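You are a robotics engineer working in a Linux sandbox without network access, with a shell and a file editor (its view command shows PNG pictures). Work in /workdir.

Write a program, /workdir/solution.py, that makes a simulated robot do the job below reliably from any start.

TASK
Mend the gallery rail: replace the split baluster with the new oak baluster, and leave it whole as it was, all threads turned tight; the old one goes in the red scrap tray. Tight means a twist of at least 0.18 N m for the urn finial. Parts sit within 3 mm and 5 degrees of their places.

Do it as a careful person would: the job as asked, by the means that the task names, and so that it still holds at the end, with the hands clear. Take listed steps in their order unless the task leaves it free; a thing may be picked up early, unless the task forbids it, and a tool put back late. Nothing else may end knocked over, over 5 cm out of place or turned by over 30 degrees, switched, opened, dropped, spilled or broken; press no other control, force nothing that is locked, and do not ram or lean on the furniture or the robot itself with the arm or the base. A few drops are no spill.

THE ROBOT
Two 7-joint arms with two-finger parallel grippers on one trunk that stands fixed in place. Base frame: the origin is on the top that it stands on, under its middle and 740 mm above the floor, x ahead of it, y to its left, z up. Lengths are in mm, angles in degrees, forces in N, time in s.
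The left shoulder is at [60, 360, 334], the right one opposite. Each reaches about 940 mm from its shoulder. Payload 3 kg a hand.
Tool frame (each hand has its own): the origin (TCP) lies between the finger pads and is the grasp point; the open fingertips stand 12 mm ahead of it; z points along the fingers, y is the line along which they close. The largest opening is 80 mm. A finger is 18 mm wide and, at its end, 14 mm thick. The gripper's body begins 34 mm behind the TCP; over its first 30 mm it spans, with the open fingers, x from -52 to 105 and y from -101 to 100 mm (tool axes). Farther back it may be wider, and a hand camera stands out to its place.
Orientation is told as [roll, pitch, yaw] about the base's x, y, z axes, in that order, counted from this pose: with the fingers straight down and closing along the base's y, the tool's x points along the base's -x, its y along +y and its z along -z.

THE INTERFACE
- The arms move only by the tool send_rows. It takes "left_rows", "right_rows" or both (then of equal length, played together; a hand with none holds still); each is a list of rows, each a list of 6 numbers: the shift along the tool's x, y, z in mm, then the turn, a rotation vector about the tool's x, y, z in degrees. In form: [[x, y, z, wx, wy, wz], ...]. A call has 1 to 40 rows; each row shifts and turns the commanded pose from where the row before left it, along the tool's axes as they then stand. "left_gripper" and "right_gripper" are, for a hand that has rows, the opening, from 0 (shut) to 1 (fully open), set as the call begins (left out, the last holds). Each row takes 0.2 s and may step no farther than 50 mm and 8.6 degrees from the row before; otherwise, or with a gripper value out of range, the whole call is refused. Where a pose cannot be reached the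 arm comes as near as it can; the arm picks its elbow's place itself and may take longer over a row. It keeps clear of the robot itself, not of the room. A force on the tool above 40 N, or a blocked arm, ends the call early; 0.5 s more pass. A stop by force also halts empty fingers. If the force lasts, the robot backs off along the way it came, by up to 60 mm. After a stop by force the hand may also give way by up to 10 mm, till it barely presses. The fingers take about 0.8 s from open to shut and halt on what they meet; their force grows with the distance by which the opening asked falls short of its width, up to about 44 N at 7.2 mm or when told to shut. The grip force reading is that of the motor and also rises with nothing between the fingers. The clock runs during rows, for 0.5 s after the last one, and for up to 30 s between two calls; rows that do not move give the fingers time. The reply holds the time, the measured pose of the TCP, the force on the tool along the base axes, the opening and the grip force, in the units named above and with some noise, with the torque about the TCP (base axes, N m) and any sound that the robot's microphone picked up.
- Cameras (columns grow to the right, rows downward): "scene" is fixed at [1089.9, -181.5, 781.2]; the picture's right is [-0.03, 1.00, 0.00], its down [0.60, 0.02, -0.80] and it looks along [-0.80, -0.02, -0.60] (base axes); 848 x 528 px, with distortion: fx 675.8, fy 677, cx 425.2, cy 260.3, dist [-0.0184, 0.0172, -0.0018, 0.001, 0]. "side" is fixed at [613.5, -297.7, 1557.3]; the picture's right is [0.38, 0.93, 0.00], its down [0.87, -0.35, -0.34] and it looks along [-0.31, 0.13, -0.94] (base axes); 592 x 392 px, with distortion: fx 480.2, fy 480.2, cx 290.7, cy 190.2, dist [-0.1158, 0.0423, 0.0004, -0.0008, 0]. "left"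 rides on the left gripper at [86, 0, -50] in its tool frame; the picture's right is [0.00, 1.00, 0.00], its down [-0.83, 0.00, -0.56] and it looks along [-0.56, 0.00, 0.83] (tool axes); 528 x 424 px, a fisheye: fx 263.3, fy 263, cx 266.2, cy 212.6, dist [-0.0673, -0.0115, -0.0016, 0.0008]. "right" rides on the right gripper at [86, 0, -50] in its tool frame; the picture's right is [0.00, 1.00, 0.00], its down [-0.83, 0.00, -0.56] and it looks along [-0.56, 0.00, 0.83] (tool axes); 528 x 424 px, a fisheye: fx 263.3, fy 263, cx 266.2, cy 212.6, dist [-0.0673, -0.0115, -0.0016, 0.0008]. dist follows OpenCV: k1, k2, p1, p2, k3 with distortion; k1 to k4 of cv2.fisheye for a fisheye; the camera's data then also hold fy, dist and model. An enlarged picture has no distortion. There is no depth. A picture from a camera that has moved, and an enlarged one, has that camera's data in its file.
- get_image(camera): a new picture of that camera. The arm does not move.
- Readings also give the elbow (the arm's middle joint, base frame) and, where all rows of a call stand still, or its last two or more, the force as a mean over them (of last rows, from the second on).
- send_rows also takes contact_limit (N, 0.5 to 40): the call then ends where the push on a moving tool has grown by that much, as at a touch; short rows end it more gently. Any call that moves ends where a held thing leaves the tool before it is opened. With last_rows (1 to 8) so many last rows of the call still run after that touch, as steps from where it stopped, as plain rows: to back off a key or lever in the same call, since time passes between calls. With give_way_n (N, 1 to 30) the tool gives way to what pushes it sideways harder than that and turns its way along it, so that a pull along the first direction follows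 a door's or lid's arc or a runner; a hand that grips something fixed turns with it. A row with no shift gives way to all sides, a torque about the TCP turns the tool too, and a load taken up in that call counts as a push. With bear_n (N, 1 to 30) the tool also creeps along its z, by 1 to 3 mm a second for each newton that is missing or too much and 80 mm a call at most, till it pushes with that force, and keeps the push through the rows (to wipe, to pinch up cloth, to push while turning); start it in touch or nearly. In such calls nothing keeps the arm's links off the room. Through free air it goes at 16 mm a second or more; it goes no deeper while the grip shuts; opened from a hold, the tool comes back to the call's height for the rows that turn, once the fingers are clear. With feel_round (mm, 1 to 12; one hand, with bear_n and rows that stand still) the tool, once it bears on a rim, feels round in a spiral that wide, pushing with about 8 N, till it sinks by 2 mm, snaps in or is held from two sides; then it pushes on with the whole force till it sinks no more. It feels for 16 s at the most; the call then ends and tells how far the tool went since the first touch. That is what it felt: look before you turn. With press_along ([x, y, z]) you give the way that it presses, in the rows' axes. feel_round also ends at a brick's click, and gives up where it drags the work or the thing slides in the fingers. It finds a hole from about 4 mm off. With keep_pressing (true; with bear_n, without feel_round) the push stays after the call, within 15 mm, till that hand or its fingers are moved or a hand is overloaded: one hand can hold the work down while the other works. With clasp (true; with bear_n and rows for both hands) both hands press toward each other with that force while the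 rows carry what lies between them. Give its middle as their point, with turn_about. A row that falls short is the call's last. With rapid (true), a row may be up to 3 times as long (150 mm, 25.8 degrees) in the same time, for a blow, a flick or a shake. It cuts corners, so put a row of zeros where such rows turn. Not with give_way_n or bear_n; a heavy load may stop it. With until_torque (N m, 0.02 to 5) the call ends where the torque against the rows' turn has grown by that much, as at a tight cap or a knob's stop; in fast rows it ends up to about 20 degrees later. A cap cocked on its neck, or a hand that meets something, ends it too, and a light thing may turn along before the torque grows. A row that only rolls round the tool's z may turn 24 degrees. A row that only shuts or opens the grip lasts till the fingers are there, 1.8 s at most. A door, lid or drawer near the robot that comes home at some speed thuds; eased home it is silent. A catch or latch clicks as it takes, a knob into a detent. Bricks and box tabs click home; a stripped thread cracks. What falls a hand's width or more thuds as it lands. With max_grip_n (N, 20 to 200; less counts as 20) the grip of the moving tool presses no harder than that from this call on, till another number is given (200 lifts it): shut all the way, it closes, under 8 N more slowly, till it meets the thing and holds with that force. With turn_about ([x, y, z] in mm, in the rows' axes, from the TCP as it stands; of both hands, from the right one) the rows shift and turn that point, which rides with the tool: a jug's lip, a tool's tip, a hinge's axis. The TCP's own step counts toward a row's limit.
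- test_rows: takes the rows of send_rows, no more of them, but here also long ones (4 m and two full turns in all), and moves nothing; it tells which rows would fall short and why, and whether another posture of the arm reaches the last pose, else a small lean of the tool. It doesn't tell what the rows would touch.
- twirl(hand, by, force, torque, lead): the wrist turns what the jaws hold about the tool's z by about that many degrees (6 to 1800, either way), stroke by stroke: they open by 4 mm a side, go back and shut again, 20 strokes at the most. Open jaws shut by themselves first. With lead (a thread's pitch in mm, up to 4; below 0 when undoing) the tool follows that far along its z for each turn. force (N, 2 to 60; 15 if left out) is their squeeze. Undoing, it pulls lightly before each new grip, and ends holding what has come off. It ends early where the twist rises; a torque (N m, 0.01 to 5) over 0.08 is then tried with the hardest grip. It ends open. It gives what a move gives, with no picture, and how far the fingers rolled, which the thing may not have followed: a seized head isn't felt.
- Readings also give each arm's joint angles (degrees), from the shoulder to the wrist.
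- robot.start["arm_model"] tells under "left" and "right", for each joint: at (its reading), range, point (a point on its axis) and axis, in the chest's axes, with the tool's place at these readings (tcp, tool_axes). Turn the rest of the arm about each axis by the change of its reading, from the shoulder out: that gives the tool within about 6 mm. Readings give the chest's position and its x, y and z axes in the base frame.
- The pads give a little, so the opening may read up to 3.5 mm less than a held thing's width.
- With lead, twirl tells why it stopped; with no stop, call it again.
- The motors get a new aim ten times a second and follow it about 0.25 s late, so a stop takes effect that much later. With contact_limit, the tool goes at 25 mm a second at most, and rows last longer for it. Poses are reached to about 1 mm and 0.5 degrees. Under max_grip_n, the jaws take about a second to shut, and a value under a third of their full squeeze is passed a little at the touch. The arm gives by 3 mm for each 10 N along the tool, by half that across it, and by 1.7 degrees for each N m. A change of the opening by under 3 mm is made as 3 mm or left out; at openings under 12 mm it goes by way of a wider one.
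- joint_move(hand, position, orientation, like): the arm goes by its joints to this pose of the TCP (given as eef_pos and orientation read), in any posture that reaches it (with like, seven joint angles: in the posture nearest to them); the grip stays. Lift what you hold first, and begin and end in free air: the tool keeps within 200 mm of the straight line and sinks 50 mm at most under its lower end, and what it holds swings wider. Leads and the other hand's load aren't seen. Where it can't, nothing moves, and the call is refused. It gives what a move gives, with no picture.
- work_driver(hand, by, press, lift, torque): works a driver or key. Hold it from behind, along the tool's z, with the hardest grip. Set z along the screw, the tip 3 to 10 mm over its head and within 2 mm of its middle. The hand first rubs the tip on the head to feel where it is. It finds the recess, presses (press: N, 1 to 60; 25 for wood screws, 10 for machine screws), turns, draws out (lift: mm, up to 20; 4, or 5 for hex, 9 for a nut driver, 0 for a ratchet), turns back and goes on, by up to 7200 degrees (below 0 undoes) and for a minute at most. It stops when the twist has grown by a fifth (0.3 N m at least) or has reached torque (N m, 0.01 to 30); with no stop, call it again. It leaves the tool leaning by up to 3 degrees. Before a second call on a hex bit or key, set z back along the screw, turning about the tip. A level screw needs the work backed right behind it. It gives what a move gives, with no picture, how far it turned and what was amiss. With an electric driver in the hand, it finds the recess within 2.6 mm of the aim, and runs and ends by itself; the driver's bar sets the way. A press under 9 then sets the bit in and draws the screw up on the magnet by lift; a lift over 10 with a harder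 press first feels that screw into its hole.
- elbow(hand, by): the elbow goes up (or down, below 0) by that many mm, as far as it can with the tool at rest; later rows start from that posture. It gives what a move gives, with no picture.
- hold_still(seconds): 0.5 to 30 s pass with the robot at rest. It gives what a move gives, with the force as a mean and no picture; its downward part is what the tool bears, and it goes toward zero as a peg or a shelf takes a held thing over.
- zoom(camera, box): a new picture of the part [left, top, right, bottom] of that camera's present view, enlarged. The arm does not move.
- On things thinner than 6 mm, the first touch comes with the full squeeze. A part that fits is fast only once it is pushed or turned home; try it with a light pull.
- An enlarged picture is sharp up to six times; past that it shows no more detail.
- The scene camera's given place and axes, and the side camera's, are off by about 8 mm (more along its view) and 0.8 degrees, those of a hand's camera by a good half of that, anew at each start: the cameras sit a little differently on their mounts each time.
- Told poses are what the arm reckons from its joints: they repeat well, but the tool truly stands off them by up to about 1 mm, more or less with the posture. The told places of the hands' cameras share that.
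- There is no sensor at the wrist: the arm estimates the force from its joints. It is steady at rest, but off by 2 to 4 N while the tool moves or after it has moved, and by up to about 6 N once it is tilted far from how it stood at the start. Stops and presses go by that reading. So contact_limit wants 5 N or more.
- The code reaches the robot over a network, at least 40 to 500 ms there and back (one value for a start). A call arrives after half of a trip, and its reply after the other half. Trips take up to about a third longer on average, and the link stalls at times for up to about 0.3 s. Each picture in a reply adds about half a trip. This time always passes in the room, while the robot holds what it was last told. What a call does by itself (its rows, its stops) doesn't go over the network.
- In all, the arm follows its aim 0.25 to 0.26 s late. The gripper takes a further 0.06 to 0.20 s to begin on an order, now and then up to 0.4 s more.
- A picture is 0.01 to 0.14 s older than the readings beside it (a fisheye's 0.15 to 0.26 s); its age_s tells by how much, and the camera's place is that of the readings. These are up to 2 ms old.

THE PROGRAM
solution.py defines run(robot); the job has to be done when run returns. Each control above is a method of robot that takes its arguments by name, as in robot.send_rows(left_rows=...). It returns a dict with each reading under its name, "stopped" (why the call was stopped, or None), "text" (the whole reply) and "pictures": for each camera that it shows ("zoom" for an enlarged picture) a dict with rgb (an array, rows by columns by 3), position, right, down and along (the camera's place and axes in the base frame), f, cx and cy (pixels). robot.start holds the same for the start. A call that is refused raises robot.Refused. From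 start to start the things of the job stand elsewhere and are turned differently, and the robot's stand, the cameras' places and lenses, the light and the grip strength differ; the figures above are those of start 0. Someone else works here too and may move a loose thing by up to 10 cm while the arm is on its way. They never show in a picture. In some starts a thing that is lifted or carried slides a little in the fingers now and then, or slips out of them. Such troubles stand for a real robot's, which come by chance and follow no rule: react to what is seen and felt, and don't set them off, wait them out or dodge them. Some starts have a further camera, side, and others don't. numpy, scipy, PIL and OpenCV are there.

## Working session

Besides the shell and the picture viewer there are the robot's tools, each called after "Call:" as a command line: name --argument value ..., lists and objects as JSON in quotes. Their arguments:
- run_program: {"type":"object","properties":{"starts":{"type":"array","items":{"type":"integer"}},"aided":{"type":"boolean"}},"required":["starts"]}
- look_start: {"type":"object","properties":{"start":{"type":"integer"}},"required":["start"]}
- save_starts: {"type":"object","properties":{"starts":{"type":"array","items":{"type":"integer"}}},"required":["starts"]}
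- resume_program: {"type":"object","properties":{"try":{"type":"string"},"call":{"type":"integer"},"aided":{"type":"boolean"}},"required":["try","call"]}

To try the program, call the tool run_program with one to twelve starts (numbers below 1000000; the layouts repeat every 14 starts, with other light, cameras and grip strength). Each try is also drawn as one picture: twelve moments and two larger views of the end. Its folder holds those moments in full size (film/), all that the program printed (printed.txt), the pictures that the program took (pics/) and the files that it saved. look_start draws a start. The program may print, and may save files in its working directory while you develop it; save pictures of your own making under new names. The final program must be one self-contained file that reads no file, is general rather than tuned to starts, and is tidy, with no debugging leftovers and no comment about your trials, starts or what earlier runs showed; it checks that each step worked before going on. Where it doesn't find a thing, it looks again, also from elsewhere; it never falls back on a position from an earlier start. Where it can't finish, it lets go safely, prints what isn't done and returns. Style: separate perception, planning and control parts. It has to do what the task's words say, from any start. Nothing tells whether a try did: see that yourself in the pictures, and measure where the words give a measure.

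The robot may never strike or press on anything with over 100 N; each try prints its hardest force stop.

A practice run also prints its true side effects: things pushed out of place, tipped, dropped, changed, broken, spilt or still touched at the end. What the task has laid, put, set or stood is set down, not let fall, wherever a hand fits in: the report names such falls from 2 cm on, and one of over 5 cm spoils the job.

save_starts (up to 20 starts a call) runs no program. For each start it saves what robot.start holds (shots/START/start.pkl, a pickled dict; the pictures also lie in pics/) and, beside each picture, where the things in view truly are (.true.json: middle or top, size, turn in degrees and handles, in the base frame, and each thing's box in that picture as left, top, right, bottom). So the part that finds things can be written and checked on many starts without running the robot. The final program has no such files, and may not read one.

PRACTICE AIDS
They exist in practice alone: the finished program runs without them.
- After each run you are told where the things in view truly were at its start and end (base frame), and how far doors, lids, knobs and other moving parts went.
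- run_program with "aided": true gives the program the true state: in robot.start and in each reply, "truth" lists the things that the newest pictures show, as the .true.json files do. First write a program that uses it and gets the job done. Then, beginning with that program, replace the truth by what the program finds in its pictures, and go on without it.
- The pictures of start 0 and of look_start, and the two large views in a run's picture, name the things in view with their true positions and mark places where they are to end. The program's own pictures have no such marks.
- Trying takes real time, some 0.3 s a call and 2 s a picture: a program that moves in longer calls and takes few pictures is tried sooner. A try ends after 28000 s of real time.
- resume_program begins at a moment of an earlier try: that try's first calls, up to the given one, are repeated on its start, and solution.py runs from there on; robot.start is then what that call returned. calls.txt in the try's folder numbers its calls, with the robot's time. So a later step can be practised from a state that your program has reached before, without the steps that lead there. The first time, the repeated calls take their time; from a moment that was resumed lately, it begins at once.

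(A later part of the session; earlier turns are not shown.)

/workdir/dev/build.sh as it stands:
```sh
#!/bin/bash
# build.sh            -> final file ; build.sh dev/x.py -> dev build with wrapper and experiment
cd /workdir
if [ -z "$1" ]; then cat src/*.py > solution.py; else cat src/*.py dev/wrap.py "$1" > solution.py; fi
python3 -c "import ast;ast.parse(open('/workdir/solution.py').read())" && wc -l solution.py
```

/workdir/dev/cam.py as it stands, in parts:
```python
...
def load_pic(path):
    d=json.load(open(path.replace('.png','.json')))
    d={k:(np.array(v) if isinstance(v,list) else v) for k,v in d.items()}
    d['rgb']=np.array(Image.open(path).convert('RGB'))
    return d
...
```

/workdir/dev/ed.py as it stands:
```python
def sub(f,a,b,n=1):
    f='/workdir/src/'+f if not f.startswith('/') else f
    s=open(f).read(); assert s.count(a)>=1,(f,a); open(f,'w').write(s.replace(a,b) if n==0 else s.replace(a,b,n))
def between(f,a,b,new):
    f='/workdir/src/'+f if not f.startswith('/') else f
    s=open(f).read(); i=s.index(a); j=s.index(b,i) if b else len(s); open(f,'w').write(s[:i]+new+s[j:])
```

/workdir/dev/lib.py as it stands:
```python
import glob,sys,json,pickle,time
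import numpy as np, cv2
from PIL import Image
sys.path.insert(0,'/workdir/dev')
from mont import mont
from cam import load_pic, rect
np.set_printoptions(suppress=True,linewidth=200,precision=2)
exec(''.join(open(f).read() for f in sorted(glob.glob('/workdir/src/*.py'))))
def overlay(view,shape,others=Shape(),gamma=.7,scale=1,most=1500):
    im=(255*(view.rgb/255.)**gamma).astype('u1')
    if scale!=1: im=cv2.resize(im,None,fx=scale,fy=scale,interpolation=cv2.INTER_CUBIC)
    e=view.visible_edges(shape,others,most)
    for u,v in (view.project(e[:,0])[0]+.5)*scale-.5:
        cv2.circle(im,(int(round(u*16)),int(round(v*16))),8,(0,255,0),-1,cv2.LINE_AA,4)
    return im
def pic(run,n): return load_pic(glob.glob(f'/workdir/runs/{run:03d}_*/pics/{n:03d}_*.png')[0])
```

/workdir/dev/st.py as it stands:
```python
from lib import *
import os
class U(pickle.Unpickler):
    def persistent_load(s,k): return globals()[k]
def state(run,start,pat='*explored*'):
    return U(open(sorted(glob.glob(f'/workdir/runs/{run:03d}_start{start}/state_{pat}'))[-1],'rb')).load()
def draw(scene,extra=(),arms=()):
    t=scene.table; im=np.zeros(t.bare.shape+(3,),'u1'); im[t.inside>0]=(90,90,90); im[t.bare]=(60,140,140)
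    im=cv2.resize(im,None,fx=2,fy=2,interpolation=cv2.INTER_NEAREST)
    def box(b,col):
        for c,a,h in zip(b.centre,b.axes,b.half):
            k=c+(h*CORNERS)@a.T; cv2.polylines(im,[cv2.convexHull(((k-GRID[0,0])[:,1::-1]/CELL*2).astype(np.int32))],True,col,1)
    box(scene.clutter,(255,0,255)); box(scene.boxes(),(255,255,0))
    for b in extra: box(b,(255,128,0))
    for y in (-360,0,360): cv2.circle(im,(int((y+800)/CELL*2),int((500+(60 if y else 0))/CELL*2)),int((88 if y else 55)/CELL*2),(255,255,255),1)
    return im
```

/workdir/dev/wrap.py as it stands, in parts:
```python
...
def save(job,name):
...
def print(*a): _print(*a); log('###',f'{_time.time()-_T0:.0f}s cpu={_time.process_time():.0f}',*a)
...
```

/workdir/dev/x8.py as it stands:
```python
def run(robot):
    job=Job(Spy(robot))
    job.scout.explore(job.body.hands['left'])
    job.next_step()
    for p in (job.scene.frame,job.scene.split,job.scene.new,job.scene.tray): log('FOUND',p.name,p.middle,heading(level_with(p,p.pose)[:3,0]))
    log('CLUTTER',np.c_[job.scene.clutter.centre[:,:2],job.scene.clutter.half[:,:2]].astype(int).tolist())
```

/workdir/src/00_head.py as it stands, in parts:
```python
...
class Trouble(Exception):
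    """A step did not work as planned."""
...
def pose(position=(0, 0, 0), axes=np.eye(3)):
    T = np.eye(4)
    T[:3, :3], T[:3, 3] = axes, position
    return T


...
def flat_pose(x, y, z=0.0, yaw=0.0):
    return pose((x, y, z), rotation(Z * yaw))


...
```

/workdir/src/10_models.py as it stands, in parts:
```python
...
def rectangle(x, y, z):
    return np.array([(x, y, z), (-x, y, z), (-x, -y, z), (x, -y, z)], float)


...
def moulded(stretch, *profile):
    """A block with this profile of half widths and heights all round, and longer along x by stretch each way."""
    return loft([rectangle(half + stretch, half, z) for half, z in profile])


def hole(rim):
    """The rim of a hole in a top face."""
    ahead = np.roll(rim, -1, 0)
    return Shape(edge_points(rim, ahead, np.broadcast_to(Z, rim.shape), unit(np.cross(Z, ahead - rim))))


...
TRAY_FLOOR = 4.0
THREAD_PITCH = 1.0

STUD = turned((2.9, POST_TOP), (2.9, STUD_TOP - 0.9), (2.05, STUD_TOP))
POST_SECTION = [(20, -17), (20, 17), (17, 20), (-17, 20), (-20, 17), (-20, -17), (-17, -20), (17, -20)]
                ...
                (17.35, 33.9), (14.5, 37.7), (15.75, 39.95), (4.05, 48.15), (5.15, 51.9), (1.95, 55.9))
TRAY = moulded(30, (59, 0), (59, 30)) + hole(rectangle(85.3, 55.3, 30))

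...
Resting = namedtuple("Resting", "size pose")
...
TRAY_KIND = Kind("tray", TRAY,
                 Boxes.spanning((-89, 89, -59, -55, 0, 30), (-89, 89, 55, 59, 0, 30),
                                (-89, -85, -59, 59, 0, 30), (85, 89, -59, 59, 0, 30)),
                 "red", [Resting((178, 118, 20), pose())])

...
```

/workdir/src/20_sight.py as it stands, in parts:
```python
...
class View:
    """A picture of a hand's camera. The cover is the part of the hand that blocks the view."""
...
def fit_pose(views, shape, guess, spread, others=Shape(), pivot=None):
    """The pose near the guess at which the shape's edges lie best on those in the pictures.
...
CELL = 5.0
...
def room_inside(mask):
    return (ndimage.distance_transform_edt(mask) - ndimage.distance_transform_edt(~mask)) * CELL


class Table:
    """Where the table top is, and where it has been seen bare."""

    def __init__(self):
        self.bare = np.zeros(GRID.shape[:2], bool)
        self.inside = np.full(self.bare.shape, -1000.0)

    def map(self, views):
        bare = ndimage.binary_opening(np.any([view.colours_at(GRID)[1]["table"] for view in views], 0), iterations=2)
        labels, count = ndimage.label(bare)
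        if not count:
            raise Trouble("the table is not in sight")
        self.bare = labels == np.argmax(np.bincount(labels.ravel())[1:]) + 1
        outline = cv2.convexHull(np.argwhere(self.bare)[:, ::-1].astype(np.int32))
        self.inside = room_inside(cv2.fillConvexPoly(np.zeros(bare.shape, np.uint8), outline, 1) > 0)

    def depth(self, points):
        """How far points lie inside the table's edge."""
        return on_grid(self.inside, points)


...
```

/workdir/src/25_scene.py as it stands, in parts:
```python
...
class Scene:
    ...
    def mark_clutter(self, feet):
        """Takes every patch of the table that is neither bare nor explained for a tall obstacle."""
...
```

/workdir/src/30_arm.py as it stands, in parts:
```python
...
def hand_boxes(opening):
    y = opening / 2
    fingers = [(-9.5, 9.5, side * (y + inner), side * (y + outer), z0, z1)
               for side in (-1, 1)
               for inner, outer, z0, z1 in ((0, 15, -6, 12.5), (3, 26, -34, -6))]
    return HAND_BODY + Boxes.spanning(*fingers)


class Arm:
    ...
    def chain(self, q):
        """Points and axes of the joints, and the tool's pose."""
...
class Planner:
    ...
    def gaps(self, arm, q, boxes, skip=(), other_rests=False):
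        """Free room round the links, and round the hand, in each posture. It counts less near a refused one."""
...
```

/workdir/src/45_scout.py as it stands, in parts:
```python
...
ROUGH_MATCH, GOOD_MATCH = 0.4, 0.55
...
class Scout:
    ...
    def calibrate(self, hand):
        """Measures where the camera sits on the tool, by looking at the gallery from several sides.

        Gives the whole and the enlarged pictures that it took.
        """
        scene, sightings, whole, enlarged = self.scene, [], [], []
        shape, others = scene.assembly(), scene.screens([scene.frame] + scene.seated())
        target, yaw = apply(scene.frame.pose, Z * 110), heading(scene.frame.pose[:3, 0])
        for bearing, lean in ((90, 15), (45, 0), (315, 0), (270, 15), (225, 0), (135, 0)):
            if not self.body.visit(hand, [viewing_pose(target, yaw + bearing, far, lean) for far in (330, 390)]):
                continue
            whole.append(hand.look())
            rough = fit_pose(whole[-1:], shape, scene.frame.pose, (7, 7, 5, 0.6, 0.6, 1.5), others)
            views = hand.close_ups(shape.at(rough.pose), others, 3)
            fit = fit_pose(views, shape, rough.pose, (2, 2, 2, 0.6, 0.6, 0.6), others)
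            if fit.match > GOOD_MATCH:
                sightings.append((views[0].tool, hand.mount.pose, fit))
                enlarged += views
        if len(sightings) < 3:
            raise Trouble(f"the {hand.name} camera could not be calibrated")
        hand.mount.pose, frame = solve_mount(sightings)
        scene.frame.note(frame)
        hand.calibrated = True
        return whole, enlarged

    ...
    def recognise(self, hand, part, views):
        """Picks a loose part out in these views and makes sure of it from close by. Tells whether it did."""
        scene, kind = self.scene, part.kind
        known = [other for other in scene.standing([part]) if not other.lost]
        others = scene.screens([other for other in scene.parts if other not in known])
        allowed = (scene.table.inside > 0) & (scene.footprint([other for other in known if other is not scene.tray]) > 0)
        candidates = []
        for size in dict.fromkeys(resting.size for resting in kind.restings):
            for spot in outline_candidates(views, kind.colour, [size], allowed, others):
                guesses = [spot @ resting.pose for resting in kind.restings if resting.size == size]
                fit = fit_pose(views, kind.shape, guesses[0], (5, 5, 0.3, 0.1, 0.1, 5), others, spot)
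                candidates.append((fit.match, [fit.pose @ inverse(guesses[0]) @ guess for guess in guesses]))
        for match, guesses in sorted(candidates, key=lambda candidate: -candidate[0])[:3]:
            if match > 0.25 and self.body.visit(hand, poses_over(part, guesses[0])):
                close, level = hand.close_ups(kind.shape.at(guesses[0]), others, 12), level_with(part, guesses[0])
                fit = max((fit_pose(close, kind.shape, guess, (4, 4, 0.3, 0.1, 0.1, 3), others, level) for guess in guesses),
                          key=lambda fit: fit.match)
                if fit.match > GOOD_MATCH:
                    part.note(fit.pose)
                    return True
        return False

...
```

View /workdir/dev/view/a.png

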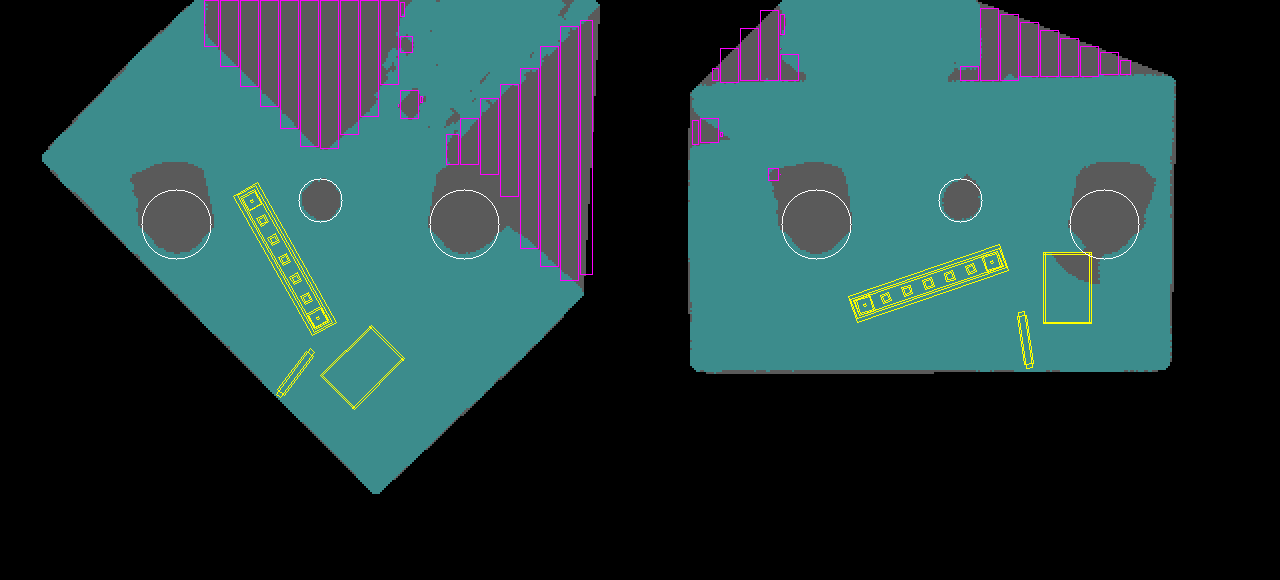

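View /workdir/runs/020_start2/fit058.jpg

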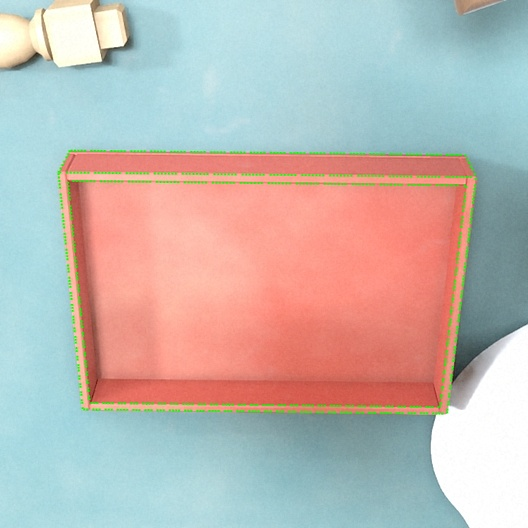

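```bash
cd /workdir && grep -A8 REFUSED runs/020_start2/log.txt | grep joint_move | sed -E 's/ F=.* q=/ q=/' | cut -c1-200|tail -6; cat > dev/t18.py <<'E'
from st import *
job=state(20,2); b=job.body; arm=b.hands['left'].arm; arm.refused=np.zeros((0,7)); b.hands['right'].arm.q=np.array([30,-28,0,62,0,110,-45.])
Q=np.linspace([98,-35,-3,112,-6,90,-9],[103.5,-58.1,4.9,124.3,-14.2,94.9,62.2],6)
print(b.planner.gaps(arm,Q,hand_boxes(80))[0])
P,A,T=arm.chain(Q); print(P[-1],T[:,:3,3])
for s,n,h,guess in((2,None,'right',flat_pose(220,270,0,0)),(0,None,'left',flat_pose(417,106,0,135))):
    job=state(20,s); hand=job.body.hands[h]
    for f in sorted(glob.glob(f'/workdir/runs/020_start{s}/pics/*zoom.png'))[-3:-1]:
        v=View(load_pic(f),hand.mount)
        for a,bb,c in((59,3.7,30),(60,4,30),(60,3,30),(59.5,4,30)):
            sh=moulded(30,(a,0),(a,c))+hole(rectangle(a+30-bb,a-bb,c))
            fit=fit_pose([v],sh,guess,(2,2,3,.01,.01,1)); print(f[-12:],a,bb,fit.pose[:3,3],round(fit.match,2),fit.count)
E
cd dev; python3 t18.py
```

```text
#86 joint_move REFUSED it found no way there; nothing moved {'hand': 'left', 'position': [22.204818760646333, 119.48527035427529, 642.514036452324], 'orientation': [-9.422756852668218, -24.31771605192
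   TROUBLE joint_move was refused: it found no way there; nothing moved
#87 64s joint_move l  t=117.3 p=[14.2,62.6,651.8] o=[7.8,-20.0,-88.6] q=[96,-48,5,117,-8,92,12] dq=4
#88 64s joint_move l  t=118.5 p=[-65.7,92.1,549.8] o=[17.0,-13.4,-93.1] q=[106,-49,14,130,-10,92,23] dq=1
#89 65s joint_move l  t=121.0 p=[-176.2,215.7,439.6] o=[0.0,-0.1,-27.7] q=[117,-57,20,146,17,90,101] dq=4
[47.38 40.18 39.89 44.57 55.02 68.36]
[[ 60.   359.9  334.  ]
 [ 60.   359.9  334.  ]
 [122.65 620.78 501.02]
 [105.67 580.21 570.77]
 [  1.33 278.8  800.08]
 [  1.33 278.8  800.08]
 [  0.75 157.9  732.58]] [[ 54.12 -15.49 625.15]
 [ 43.85  12.05 632.23]
 [ 35.53  39.56 637.45]
 [ 29.15  66.78 640.88]
 [ 24.67  93.5  642.61]
 [ 22.03 119.49 642.73]]
195_zoom.png 59 3.7 [220. 270.   0.] 0.0 0
195_zoom.png 60 4 [220. 270.   0.] 0.0 0
195_zoom.png 60 3 [220. 270.   0.] 0.0 0
195_zoom.png 59.5 4 [220. 270.   0.] 0.0 0
200_zoom.png 59 3.7 [220.43 268.13   4.51] 0.8 729
200_zoom.png 60 4 [220.46 270.55  -0.45] 0.82 728
200_zoom.png 60 3 [220.47 270.96  -1.2 ] 0.71 730
200_zoom.png 59.5 4 [220.46 269.2    2.39] 0.83 729
073_zoom.png 59 3.7 [417. 106.   0.] 0.0 0
073_zoom.png 60 4 [417. 106.   0.] 0.0 0
073_zoom.png 60 3 [417. 106.   0.] 0.0 0
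073_zoom.png 59.5 4 [417. 106.   0.] 0.0 0
079_zoom.png 59 3.7 [419.29 107.1    4.62] 0.83 733
079_zoom.png 60 4 [417.44 105.28  -0.61] 0.81 731
079_zoom.png 60 3 [416.89 104.71  -2.86] 0.73 731
079_zoom.png 59.5 4 [418.5  106.31   2.43] 0.84 733
```

```bash
cd /workdir/dev && python3 - <<'E'
from ed import *
sub('10_models.py','TRAY = moulded(30, (59, 0), (59, 30)) + hole(rectangle(85.3, 55.3, 30))','TRAY = moulded(30, (60, 0), (60, 30)) + hole(rectangle(86, 56, 30))')
sub('10_models.py','''(-89, 89, -59, -55, 0, 30), (-89, 89, 55, 59, 0, 30),
                                (-89, -85, -59, 59, 0, 30), (85, 89, -59, 59, 0, 30)),
                 "red", [Resting((178, 118, 20), pose())])''','''(-90, 90, -60, -56, 0, 30), (-90, 90, 56, 60, 0, 30),
                                (-90, -86, -60, 60, 0, 30), (86, 90, -60, 60, 0, 30)),
                 "red", [Resting((180, 120, 20), pose())])''')
sub('20_sight.py','''class Table:''','''def best_stretch(values):
    """The stretch of a row of values that has the largest sum."""
    sums = np.r_[0, np.cumsum(values)]
    end = np.argmax(sums - np.minimum.accumulate(sums))
    return slice(np.argmin(sums[:end + 1]), end)


def best_rectangle(mask):
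    """The rectangle, turned in any way, that agrees best with a mask."""
    side, found = int(np.hypot(*mask.shape)), []
    centre = np.array(ndimage.center_of_mass(mask))[::-1]
    for yaw in range(90):
        warp = cv2.getRotationMatrix2D(tuple(centre), yaw, 1)
        warp[:, 2] += side / 2 - centre
        gain = cv2.warpAffine(mask.astype(np.float32), warp, (side, side)) - 0.5
        rows = slice(side // 2 - 30, side // 2 + 30)
        for _ in range(3):
            columns = best_stretch(gain[rows].sum(0))
            rows = best_stretch(gain[:, columns].sum(1))
        found.append((gain[rows, columns].sum(), warp, rows, columns))
    _, warp, rows, columns = max(found, key=lambda option: option[0])
    inside = np.zeros((side, side), np.float32)
    inside[rows, columns] = 1
    return cv2.warpAffine(inside, warp, mask.shape[::-1], flags=cv2.WARP_INVERSE_MAP) > 0.5


class Table:''')
between('20_sight.py','        labels, count = ndimage.label(bare)','    def depth','''        if bare.sum() * CELL ** 2 < 400 ** 2:
            raise Trouble("the table is not in sight")
        inside = best_rectangle(bare)
        self.bare, self.inside = bare & inside, room_inside(inside)

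''')
sub('45_scout.py','''fit = fit_pose(views, kind.shape, guesses[0], (5, 5, 0.3, 0.1, 0.1, 5), others, spot)''','''fit = fit_pose(views, kind.shape, guesses[0], (5, 5, 0.05, 0.05, 0.05, 5), others, spot)''')
between('45_scout.py','                fit = max((fit_pose(close','                if fit.match > GOOD_MATCH:\n                    part.note','''                fits = [fit_pose(close, kind.shape, guess, (4, 4, 0.05, 0.05, 0.05, 3), others, level) for guess in guesses]
                fit = max(fits, key=lambda fit: fit.match)
''')
E
cat > t17.py <<'E'
from st import *
ims=[]
for s in (0,2):
    job=state(20,s); t=time.time(); job.scene.table.map(job.scout.views); print(time.time()-t); job.scene.mark_clutter([a.foot for a in job.body.planner.arms.values()]); ims.append(draw(job.scene))
Image.fromarray(np.hstack(ims)).save('/workdir/dev/view/a.png')
E
python3 t17.py
```

```text
1.486051321029663
1.3614132404327393
```

View /workdir/dev/view/a.png

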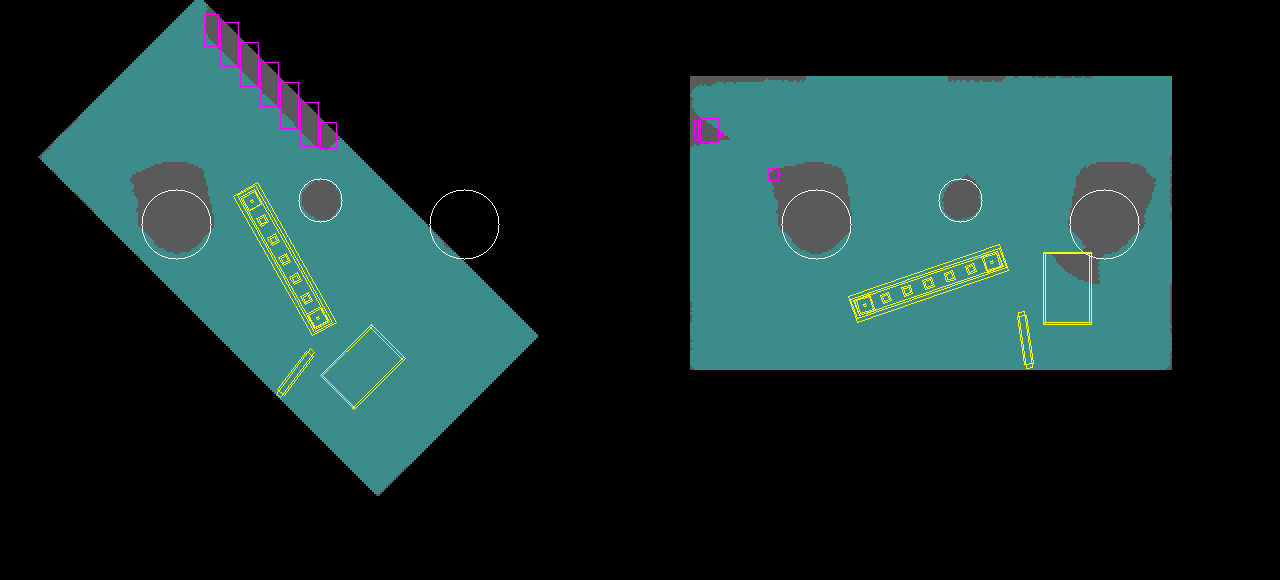

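```bash
cd /workdir/dev && python3 - <<'E'
from ed import *
between('20_sight.py','def best_stretch','class Table:','''def best_rectangle(mask, size):
    """The rectangle of that size, turned in any way, that takes in most of a mask."""
    side, (length, width), found = int(np.hypot(*mask.shape)), (np.array(size) / CELL).astype(int), []
    centre = np.array(mask.shape[::-1]) / 2
    for yaw in range(180):
        warp = cv2.getRotationMatrix2D(tuple(centre), yaw, 1)
        warp[:, 2] += side / 2 - centre
        share = cv2.blur(cv2.warpAffine(mask.astype(np.float32), warp, (side, side)), (length, width))
        found.append((share.max(), warp, np.argwhere(share > share.max() - 0.002).mean(0)))
    _, warp, (row, column) = max(found, key=lambda option: option[0])
    rows, columns = np.indices((side, side))
    inside = (np.abs(rows - row) < width / 2) & (np.abs(columns - column) < length / 2)
    return cv2.warpAffine(inside.astype(np.float32), warp, mask.shape[::-1], flags=cv2.WARP_INVERSE_MAP) > 0.5


''')
sub('20_sight.py','best_rectangle(bare)','best_rectangle(bare, TABLE_SIZE)')
sub('10_models.py','THREAD_PITCH = 1.0\n','THREAD_PITCH = 1.0\nTABLE_SIZE = (1200, 720)\n')
E
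python3 t17.py; cd ..; dev/build.sh dev/x8.py
```

```text
1.5352694988250732
1.651841163635254
2085 solution.py
```

View /workdir/dev/view/a.png

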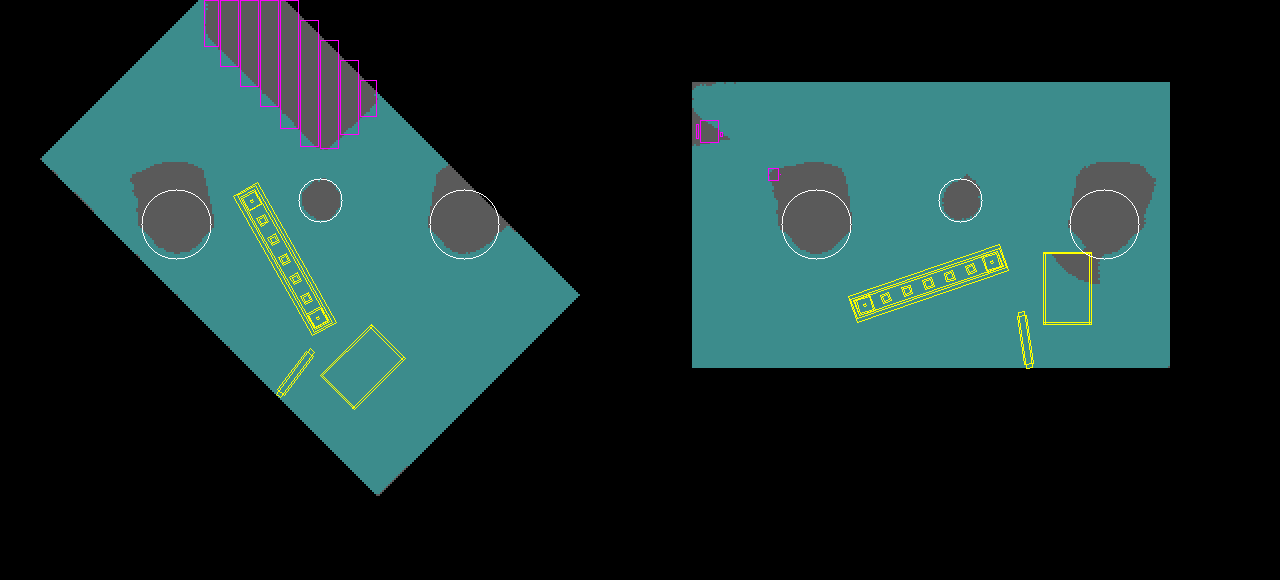

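Call:
run_program --starts '[1,3,4,5,6,7,8,9,10,11,12,13]' --aided true

```text
start 1: the program ran to its end; ended at 97 s after 65 calls; force stops 0; side effects: none; picture: runs/021_start1/film.png
truly, at the start (base frame, mm): gallery base rail middle [148.0, -90.0, 95.0], turned 36.0 degrees; oak baluster middle [57.0, -156.0, 90.0], turned 36.0 degrees; oak baluster middle [103.0, -123.0, 90.0], turned 36.0 degrees; oak baluster middle [148.0, -90.0, 90.0], turned 36.0 degrees; oak baluster middle [400.0, -70.0, 11.0], turned 53.0 degrees; oak baluster middle [239.0, -25.0, 90.0], turned 36.0 degrees; mortised sub rail middle [148.0, -90.0, 157.0], turned 36.0 degrees; molded top rail middle [148.0, -90.0, 173.0], turned 36.0 degrees; urn finial middle [12.0, -189.0, 209.0], turned 36.0 degrees; urn finial middle [284.0, 8.0, 209.0], turned 36.0 degrees; split baluster middle [193.0, -58.0, 90.0], turned 36.0 degrees; red scrap tray top [417.0, 106.0, 4.0], turned 45.0 degrees; red scrap tray middle [417.0, 106.0, 15.0], turned 45.0 degrees
truly, at the end (base frame, mm): gallery base rail middle [148.0, -90.0, 95.0], turned 36.0 degrees; oak baluster middle [57.0, -156.0, 90.0], turned 36.0 degrees; oak baluster middle [103.0, -123.0, 90.0], turned 36.0 degrees; oak baluster middle [148.0, -90.0, 90.0], turned 36.0 degrees; oak baluster middle [400.0, -70.0, 11.0], turned 53.0 degrees; oak baluster middle [239.0, -25.0, 90.0], turned 36.0 degrees; mortised sub rail middle [148.0, -90.0, 157.0], turned 36.0 degrees; molded top rail middle [148.0, -90.0, 173.0], turned 36.0 degrees; urn finial middle [12.0, -189.0, 209.0], turned 36.0 degrees; urn finial middle [284.0, 8.0, 209.0], turned 36.0 degrees; split baluster middle [193.0, -58.0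, 90.0], turned 36.0 degrees; red scrap tray top [417.0, 106.0, 4.0], turned 45.0 degrees; red scrap tray middle [417.0, 106.0, 15.0], turned 45.0 degrees

start 3: the program did not end by itself; ended at 67 s after 51 calls; force stops 0; side effects: none; picture: runs/021_start3/film.png
truly, at the start (base frame, mm): gallery base rail middle [169.0, -109.0, 95.0], turned 91.0 degrees; oak baluster middle [171.0, -221.0, 90.0], turned 91.0 degrees; oak baluster middle [170.0, -165.0, 90.0], turned 91.0 degrees; oak baluster middle [169.0, -109.0, 90.0], turned 91.0 degrees; oak baluster middle [295.0, 123.0, 11.0], turned 108.0 degrees; oak baluster middle [167.0, 3.0, 90.0], turned 91.0 degrees; mortised sub rail middle [169.0, -109.0, 157.0], turned 91.0 degrees; molded top rail middle [169.0, -109.0, 173.0], turned 91.0 degrees; urn finial middle [172.0, -277.0, 209.0], turned 91.0 degrees; urn finial middle [166.0, 59.0, 209.0], turned 91.0 degrees; split baluster middle [168.0, -53.0, 90.0], turned 91.0 degrees; red scrap tray top [220.0, 270.0, 4.0], turned 90.0 degrees
truly, at the end (base frame, mm): gallery base rail middle [169.0, -109.0, 95.0], turned 91.0 degrees; oak baluster middle [171.0, -221.0, 90.0], turned 91.0 degrees; oak baluster middle [170.0, -165.0, 90.0], turned 91.0 degrees; oak baluster middle [169.0, -109.0, 90.0], turned 91.0 degrees; oak baluster middle [295.0, 123.0, 11.0], turned 108.0 degrees; oak baluster middle [167.0, 3.0, 90.0], turned 91.0 degrees; mortised sub rail middle [169.0, -109.0, 157.0], turned 91.0 degrees; molded top rail middle [169.0, -109.0, 173.0], turned 91.0 degrees; urn finial middle [172.0, -277.0, 209.0], turned 91.0 degrees; urn finial middle [166.0, 59.0, 209.0], turned 91.0 degrees; split baluster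 middle [168.0, -53.0, 90.0], turned 91.0 degrees; red scrap tray top [220.0, 270.0, 4.0], turned 90.0 degrees

start 4: the program ran to its end; ended at 103 s after 64 calls; force stops 0; side effects: none; picture: runs/021_start4/film.png
truly, at the start (base frame, mm): gallery base rail middle [143.0, -78.0, 95.0], turned 59.0 degrees; oak baluster middle [84.0, -174.0, 90.0], turned 59.0 degrees; oak baluster middle [113.0, -126.0, 90.0], turned 59.0 degrees; oak baluster middle [143.0, -78.0, 90.0], turned 59.0 degrees; oak baluster middle [381.0, -102.0, 11.0], turned 34.0 degrees; oak baluster middle [201.0, 17.0, 90.0], turned 59.0 degrees; mortised sub rail middle [143.0, -78.0, 157.0], turned 59.0 degrees; molded top rail middle [143.0, -78.0, 173.0], turned 59.0 degrees; urn finial middle [55.0, -222.0, 209.0], turned 59.0 degrees; urn finial middle [230.0, 65.0, 209.0], turned 59.0 degrees; split baluster middle [172.0, -31.0, 90.0], turned 59.0 degrees; red scrap tray top [417.0, 106.0, 4.0], turned 45.0 degrees; red scrap tray middle [417.0, 106.0, 15.0], turned 45.0 degrees
truly, at the end (base frame, mm): gallery base rail middle [143.0, -78.0, 95.0], turned 59.0 degrees; oak baluster middle [84.0, -174.0, 90.0], turned 59.0 degrees; oak baluster middle [113.0, -126.0, 90.0], turned 59.0 degrees; oak baluster middle [143.0, -78.0, 90.0], turned 59.0 degrees; oak baluster middle [381.0, -102.0, 11.0], turned 34.0 degrees; oak baluster middle [201.0, 17.0, 90.0], turned 59.0 degrees; mortised sub rail middle [143.0, -78.0, 157.0], turned 59.0 degrees; molded top rail middle [143.0, -78.0, 173.0], turned 59.0 degrees; urn finial middle [55.0, -222.0, 209.0], turned 59.0 degrees; urn finial middle [230.0, 65.0, 209.0], turned 59.0 degrees; split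 baluster middle [172.0, -31.0, 90.0], turned 59.0 degrees; red scrap tray top [417.0, 106.0, 4.0], turned 45.0 degrees; red scrap tray middle [417.0, 106.0, 15.0], turned 45.0 degrees

start 5: the program ran to its end; ended at 100 s after 62 calls; force stops 0; side effects: none; picture: runs/021_start5/film.png
truly, at the start (base frame, mm): gallery base rail middle [136.0, -48.0, 95.0], turned 54.0 degrees; oak baluster middle [70.0, -139.0, 90.0], turned 54.0 degrees; oak baluster middle [103.0, -93.0, 90.0], turned 54.0 degrees; oak baluster middle [136.0, -48.0, 90.0], turned 54.0 degrees; oak baluster middle [383.0, -30.0, 11.0], turned 15.0 degrees; oak baluster middle [201.0, 43.0, 90.0], turned 54.0 degrees; mortised sub rail middle [136.0, -48.0, 157.0], turned 54.0 degrees; molded top rail middle [136.0, -48.0, 173.0], turned 54.0 degrees; urn finial middle [38.0, -184.0, 209.0], turned 54.0 degrees; urn finial middle [234.0, 89.0, 209.0], turned 54.0 degrees; split baluster middle [168.0, -2.0, 90.0], turned 54.0 degrees; red scrap tray top [417.0, 177.0, 4.0], turned 45.0 degrees; red scrap tray middle [417.0, 177.0, 15.0], turned 45.0 degrees
truly, at the end (base frame, mm): gallery base rail middle [136.0, -48.0, 95.0], turned 54.0 degrees; oak baluster middle [70.0, -139.0, 90.0], turned 54.0 degrees; oak baluster middle [103.0, -93.0, 90.0], turned 54.0 degrees; oak baluster middle [136.0, -48.0, 90.0], turned 54.0 degrees; oak baluster middle [383.0, -30.0, 11.0], turned 15.0 degrees; oak baluster middle [201.0, 43.0, 90.0], turned 54.0 degrees; mortised sub rail middle [136.0, -48.0, 157.0], turned 54.0 degrees; molded top rail middle [136.0, -48.0, 173.0], turned 54.0 degrees; urn finial middle [38.0, -184.0, 209.0], turned 54.0 degrees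; urn finial middle [234.0, 89.0, 209.0], turned 54.0 degrees; split baluster middle [168.0, -2.0, 90.0], turned 54.0 degrees; red scrap tray top [417.0, 177.0, 4.0], turned 45.0 degrees

start 6: the program ran to its end; ended at 97 s after 65 calls; force stops 0; side effects: none; picture: runs/021_start6/film.png
truly, at the start (base frame, mm): gallery base rail middle [154.0, -28.0, 95.0], turned 35.0 degrees; oak baluster middle [63.0, -92.0, 90.0], turned 35.0 degrees; oak baluster middle [108.0, -60.0, 90.0], turned 35.0 degrees; oak baluster middle [154.0, -28.0, 90.0], turned 35.0 degrees; oak baluster middle [418.0, 15.0, 11.0], turned 53.0 degrees; oak baluster middle [246.0, 37.0, 90.0], turned 35.0 degrees; mortised sub rail middle [154.0, -28.0, 157.0], turned 35.0 degrees; molded top rail middle [154.0, -28.0, 173.0], turned 35.0 degrees; urn finial middle [17.0, -125.0, 209.0], turned 35.0 degrees; urn finial middle [291.0, 69.0, 209.0], turned 35.0 degrees; split baluster middle [200.0, 5.0, 90.0], turned 35.0 degrees; red scrap tray top [417.0, 177.0, 4.0], turned 45.0 degrees; red scrap tray middle [417.0, 177.0, 15.0], turned 45.0 degrees
truly, at the end (base frame, mm): gallery base rail middle [154.0, -28.0, 95.0], turned 35.0 degrees; oak baluster middle [63.0, -92.0, 90.0], turned 35.0 degrees; oak baluster middle [108.0, -60.0, 90.0], turned 35.0 degrees; oak baluster middle [154.0, -28.0, 90.0], turned 35.0 degrees; oak baluster middle [418.0, 15.0, 11.0], turned 53.0 degrees; oak baluster middle [246.0, 37.0, 90.0], turned 35.0 degrees; molded top rail middle [154.0, -28.0, 173.0], turned 35.0 degrees; urn finial middle [17.0, -125.0, 209.0], turned 35.0 degrees; urn finial middle [291.0, 69.0, 209.0], turned 35.0 degrees; split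 baluster middle [200.0, 5.0, 90.0], turned 35.0 degrees; red scrap tray top [417.0, 177.0, 4.0], turned 45.0 degrees; red scrap tray middle [417.0, 177.0, 15.0], turned 45.0 degrees

start 7: the program ran to its end; ended at 101 s after 64 calls; force stops 0; side effects: none; picture: runs/021_start7/film.png
truly, at the start (base frame, mm): gallery base rail middle [258.0, 57.0, 95.0], turned 47.0 degrees; oak baluster middle [182.0, -25.0, 90.0], turned 47.0 degrees; oak baluster middle [220.0, 16.0, 90.0], turned 47.0 degrees; oak baluster middle [258.0, 57.0, 90.0], turned 47.0 degrees; oak baluster middle [451.0, 34.0, 11.0], turned 58.0 degrees; oak baluster middle [335.0, 139.0, 90.0], turned 47.0 degrees; mortised sub rail middle [258.0, 57.0, 157.0], turned 47.0 degrees; molded top rail middle [258.0, 57.0, 173.0], turned 47.0 degrees; urn finial middle [144.0, -66.0, 209.0], turned 47.0 degrees; urn finial middle [373.0, 180.0, 209.0], turned 47.0 degrees; split baluster middle [297.0, 98.0, 90.0], turned 47.0 degrees; red scrap tray top [559.0, 247.0, 4.0], turned 45.0 degrees
truly, at the end (base frame, mm): gallery base rail middle [258.0, 57.0, 95.0], turned 47.0 degrees; oak baluster middle [182.0, -25.0, 90.0], turned 47.0 degrees; oak baluster middle [220.0, 16.0, 90.0], turned 47.0 degrees; oak baluster middle [258.0, 57.0, 90.0], turned 47.0 degrees; oak baluster middle [451.0, 34.0, 11.0], turned 58.0 degrees; oak baluster middle [335.0, 139.0, 90.0], turned 47.0 degrees; mortised sub rail middle [258.0, 57.0, 157.0], turned 47.0 degrees; molded top rail middle [258.0, 57.0, 173.0], turned 47.0 degrees; urn finial middle [144.0, -66.0, 209.0], turned 47.0 degrees; urn finial middle [373.0, 180.0, 209.0], turned 47.0 degrees; split baluster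 middle [297.0, 98.0, 90.0], turned 47.0 degrees; red scrap tray top [559.0, 247.0, 4.0], turned 45.0 degrees; red scrap tray middle [559.0, 247.0, 15.0], turned 45.0 degrees

start 8: the program ran to its end; ended at 110 s after 65 calls; force stops 0; side effects: none; picture: runs/021_start8/film.png
truly, at the start (base frame, mm): gallery base rail middle [265.0, -17.0, 95.0], turned 46.0 degrees; oak baluster middle [188.0, -98.0, 90.0], turned 46.0 degrees; oak baluster middle [227.0, -58.0, 90.0], turned 46.0 degrees; oak baluster middle [265.0, -17.0, 90.0], turned 46.0 degrees; oak baluster middle [517.0, 95.0, 11.0], turned 38.0 degrees; oak baluster middle [342.0, 64.0, 90.0], turned 46.0 degrees; mortised sub rail middle [265.0, -17.0, 157.0], turned 46.0 degrees; molded top rail middle [265.0, -17.0, 173.0], turned 46.0 degrees; urn finial middle [149.0, -139.0, 209.0], turned 46.0 degrees; urn finial middle [381.0, 104.0, 209.0], turned 46.0 degrees; split baluster middle [304.0, 23.0, 90.0], turned 46.0 degrees; red scrap tray top [559.0, 247.0, 4.0], turned 45.0 degrees
truly, at the end (base frame, mm): gallery base rail middle [265.0, -17.0, 95.0], turned 46.0 degrees; oak baluster middle [188.0, -98.0, 90.0], turned 46.0 degrees; oak baluster middle [227.0, -58.0, 90.0], turned 46.0 degrees; oak baluster middle [265.0, -17.0, 90.0], turned 46.0 degrees; oak baluster middle [517.0, 95.0, 11.0], turned 38.0 degrees; oak baluster middle [342.0, 64.0, 90.0], turned 46.0 degrees; mortised sub rail middle [265.0, -17.0, 157.0], turned 46.0 degrees; molded top rail middle [265.0, -17.0, 173.0], turned 46.0 degrees; urn finial middle [149.0, -139.0, 209.0], turned 46.0 degrees; urn finial middle [381.0, 104.0, 209.0], turned 46.0 degrees; split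 baluster middle [304.0, 23.0, 90.0], turned 46.0 degrees; red scrap tray top [559.0, 247.0, 4.0], turned 45.0 degrees; red scrap tray middle [559.0, 247.0, 15.0], turned 45.0 degrees

start 9: the program did not end by itself; ended at 70 s after 55 calls; force stops 0; side effects: none; picture: runs/021_start9/film.png
truly, at the start (base frame, mm): gallery base rail middle [121.0, -100.0, 95.0], turned 45.0 degrees; oak baluster middle [42.0, -179.0, 90.0], turned 45.0 degrees; oak baluster middle [81.0, -139.0, 90.0], turned 45.0 degrees; oak baluster middle [121.0, -100.0, 90.0], turned 45.0 degrees; oak baluster middle [383.0, -63.0, 11.0], turned 42.0 degrees; oak baluster middle [200.0, -21.0, 90.0], turned 45.0 degrees; mortised sub rail middle [121.0, -100.0, 157.0], turned 45.0 degrees; molded top rail middle [121.0, -100.0, 173.0], turned 45.0 degrees; urn finial middle [2.0, -219.0, 209.0], turned 45.0 degrees; urn finial middle [240.0, 19.0, 209.0], turned 45.0 degrees; split baluster middle [161.0, -60.0, 90.0], turned 45.0 degrees; red scrap tray top [417.0, 106.0, 4.0], turned 45.0 degrees; red scrap tray middle [417.0, 106.0, 15.0], turned 45.0 degrees
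truly, at the end (base frame, mm): gallery base rail middle [121.0, -100.0, 95.0], turned 45.0 degrees; oak baluster middle [42.0, -179.0, 90.0], turned 45.0 degrees; oak baluster middle [81.0, -139.0, 90.0], turned 45.0 degrees; oak baluster middle [121.0, -100.0, 90.0], turned 45.0 degrees; oak baluster middle [383.0, -63.0, 11.0], turned 42.0 degrees; oak baluster middle [200.0, -21.0, 90.0], turned 45.0 degrees; mortised sub rail middle [121.0, -100.0, 157.0], turned 45.0 degrees; molded top rail middle [121.0, -100.0, 173.0], turned 45.0 degrees; urn finial middle [2.0, -219.0, 209.0], turned 45.0 degrees; urn finial middle [240.0, 19.0, 209.0], turned 45.0 degrees; split baluster middle [161.0, -60.0, 90.0], turned 45.0 degrees; red scrap tray top [417.0, 106.0, 4.0], turned 45.0 degrees

start 10: the program did not end by itself; ended at 70 s after 54 calls; force stops 0; side effects: none; picture: runs/021_start10/film.png
truly, at the start (base frame, mm): gallery base rail middle [131.0, -81.0, 95.0], turned 50.0 degrees; oak baluster middle [59.0, -167.0, 90.0], turned 50.0 degrees; oak baluster middle [95.0, -124.0, 90.0], turned 50.0 degrees; oak baluster middle [131.0, -81.0, 90.0], turned 50.0 degrees; oak baluster middle [375.0, -84.0, 11.0], turned 29.0 degrees; oak baluster middle [203.0, 5.0, 90.0], turned 50.0 degrees; mortised sub rail middle [131.0, -81.0, 157.0], turned 50.0 degrees; molded top rail middle [131.0, -81.0, 173.0], turned 50.0 degrees; urn finial middle [24.0, -210.0, 209.0], turned 50.0 degrees; urn finial middle [239.0, 48.0, 209.0], turned 50.0 degrees; split baluster middle [167.0, -38.0, 90.0], turned 50.0 degrees; red scrap tray top [417.0, 106.0, 4.0], turned 45.0 degrees
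truly, at the end (base frame, mm): gallery base rail middle [131.0, -81.0, 95.0], turned 50.0 degrees; oak baluster middle [59.0, -167.0, 90.0], turned 50.0 degrees; oak baluster middle [95.0, -124.0, 90.0], turned 50.0 degrees; oak baluster middle [131.0, -81.0, 90.0], turned 50.0 degrees; oak baluster middle [375.0, -84.0, 11.0], turned 29.0 degrees; oak baluster middle [203.0, 5.0, 90.0], turned 50.0 degrees; mortised sub rail middle [131.0, -81.0, 157.0], turned 50.0 degrees; molded top rail middle [131.0, -81.0, 173.0], turned 50.0 degrees; urn finial middle [24.0, -210.0, 209.0], turned 50.0 degrees; urn finial middle [239.0, 48.0, 209.0], turned 50.0 degrees; split baluster middle [167.0, -38.0, 90.0], turned 50.0 degrees; red scrap tray top [417.0, 106.0, 4.0], turned 45.0 degrees

start 11: the program ran to its end; ended at 113 s after 63 calls; force stops 0; side effects: none; picture: runs/021_start11/film.png
truly, at the start (base frame, mm): gallery base rail middle [199.0, -58.0, 95.0], turned 84.0 degrees; oak baluster middle [187.0, -170.0, 90.0], turned 84.0 degrees; oak baluster middle [193.0, -114.0, 90.0], turned 84.0 degrees; oak baluster middle [199.0, -58.0, 90.0], turned 84.0 degrees; oak baluster middle [348.0, 144.0, 11.0], turned 100.0 degrees; oak baluster middle [211.0, 53.0, 90.0], turned 84.0 degrees; mortised sub rail middle [199.0, -58.0, 157.0], turned 84.0 degrees; molded top rail middle [199.0, -58.0, 173.0], turned 84.0 degrees; urn finial middle [181.0, -225.0, 209.0], turned 84.0 degrees; urn finial middle [217.0, 109.0, 209.0], turned 84.0 degrees; split baluster middle [205.0, -3.0, 90.0], turned 84.0 degrees; red scrap tray top [220.0, 270.0, 4.0], turned 90.0 degrees
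truly, at the end (base frame, mm): gallery base rail middle [199.0, -58.0, 95.0], turned 84.0 degrees; oak baluster middle [187.0, -170.0, 90.0], turned 84.0 degrees; oak baluster middle [193.0, -114.0, 90.0], turned 84.0 degrees; oak baluster middle [199.0, -58.0, 90.0], turned 84.0 degrees; oak baluster middle [348.0, 144.0, 11.0], turned 100.0 degrees; oak baluster middle [211.0, 53.0, 90.0], turned 84.0 degrees; mortised sub rail middle [199.0, -58.0, 157.0], turned 84.0 degrees; molded top rail middle [199.0, -58.0, 173.0], turned 84.0 degrees; urn finial middle [181.0, -225.0, 209.0], turned 84.0 degrees; urn finial middle [217.0, 109.0, 209.0], turned 84.0 degrees; split baluster middle [205.0, -3.0, 90.0], turned 84.0 degrees; red scrap tray top [220.0, 270.0, 4.0], turned 90.0 degrees

start 12: the program did not end by itself; ended at 76 s after 58 calls; force stops 0; side effects: none; picture: runs/021_start12/film.png
truly, at the start (base frame, mm): gallery base rail middle [210.0, 4.0, 95.0], turned 41.0 degrees; oak baluster middle [126.0, -70.0, 90.0], turned 41.0 degrees; oak baluster middle [168.0, -33.0, 90.0], turned 41.0 degrees; oak baluster middle [210.0, 4.0, 90.0], turned 41.0 degrees; oak baluster middle [502.0, 92.0, 11.0], turned 56.0 degrees; oak baluster middle [294.0, 78.0, 90.0], turned 41.0 degrees; mortised sub rail middle [210.0, 4.0, 157.0], turned 41.0 degrees; molded top rail middle [210.0, 4.0, 173.0], turned 41.0 degrees; urn finial middle [84.0, -107.0, 209.0], turned 41.0 degrees; urn finial middle [336.0, 115.0, 209.0], turned 41.0 degrees; split baluster middle [252.0, 41.0, 90.0], turned 41.0 degrees; red scrap tray top [488.0, 247.0, 4.0], turned 45.0 degrees; red scrap tray middle [488.0, 247.0, 15.0], turned 45.0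 degrees
truly, at the end (base frame, mm): gallery base rail middle [210.0, 4.0, 95.0], turned 41.0 degrees; oak baluster middle [126.0, -70.0, 90.0], turned 41.0 degrees; oak baluster middle [168.0, -33.0, 90.0], turned 41.0 degrees; oak baluster middle [210.0, 4.0, 90.0], turned 41.0 degrees; oak baluster middle [502.0, 92.0, 11.0], turned 56.0 degrees; oak baluster middle [294.0, 78.0, 90.0], turned 41.0 degrees; mortised sub rail middle [210.0, 4.0, 157.0], turned 41.0 degrees; molded top rail middle [210.0, 4.0, 173.0], turned 41.0 degrees; urn finial middle [84.0, -107.0, 209.0], turned 41.0 degrees; urn finial middle [336.0, 115.0, 209.0], turned 41.0 degrees; split baluster middle [252.0, 41.0, 90.0], turned 41.0 degrees; red scrap tray top [488.0, 247.0, 4.0], turned 45.0 degrees

start 13: the program did not end by itself; ended at 88 s after 58 calls; force stops 0; side effects: none; picture: runs/021_start13/film.png
truly, at the start (base frame, mm): gallery base rail middle [151.0, -89.0, 95.0], turned 43.0 degrees; oak baluster middle [69.0, -165.0, 90.0], turned 43.0 degrees; oak baluster middle [110.0, -127.0, 90.0], turned 43.0 degrees; oak baluster middle [151.0, -89.0, 90.0], turned 43.0 degrees; oak baluster middle [372.0, -55.0, 11.0], turned 83.0 degrees; oak baluster middle [232.0, -12.0, 90.0], turned 43.0 degrees; mortised sub rail middle [151.0, -89.0, 157.0], turned 43.0 degrees; molded top rail middle [151.0, -89.0, 173.0], turned 43.0 degrees; urn finial middle [28.0, -204.0, 209.0], turned 43.0 degrees; urn finial middle [273.0, 26.0, 209.0], turned 43.0 degrees; split baluster middle [191.0, -50.0, 90.0], turned 43.0 degrees; red scrap tray top [417.0, 106.0, 4.0], turned 45.0 degrees; red scrap tray middle [417.0, 106.0, 15.0], turned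 45.0 degrees
truly, at the end (base frame, mm): gallery base rail middle [151.0, -89.0, 95.0], turned 43.0 degrees; oak baluster middle [69.0, -165.0, 90.0], turned 43.0 degrees; oak baluster middle [110.0, -127.0, 90.0], turned 43.0 degrees; oak baluster middle [151.0, -89.0, 90.0], turned 43.0 degrees; oak baluster middle [372.0, -55.0, 11.0], turned 83.0 degrees; oak baluster middle [232.0, -12.0, 90.0], turned 43.0 degrees; molded top rail middle [151.0, -89.0, 173.0], turned 43.0 degrees; urn finial middle [28.0, -204.0, 209.0], turned 43.0 degrees; urn finial middle [273.0, 26.0, 209.0], turned 43.0 degrees; split baluster middle [191.0, -50.0, 90.0], turned 43.0 degrees; red scrap tray top [417.0, 106.0, 4.0], turned 45.0 degrees; red scrap tray middle [417.0, 106.0, 15.0], turned 45.0 degrees
```

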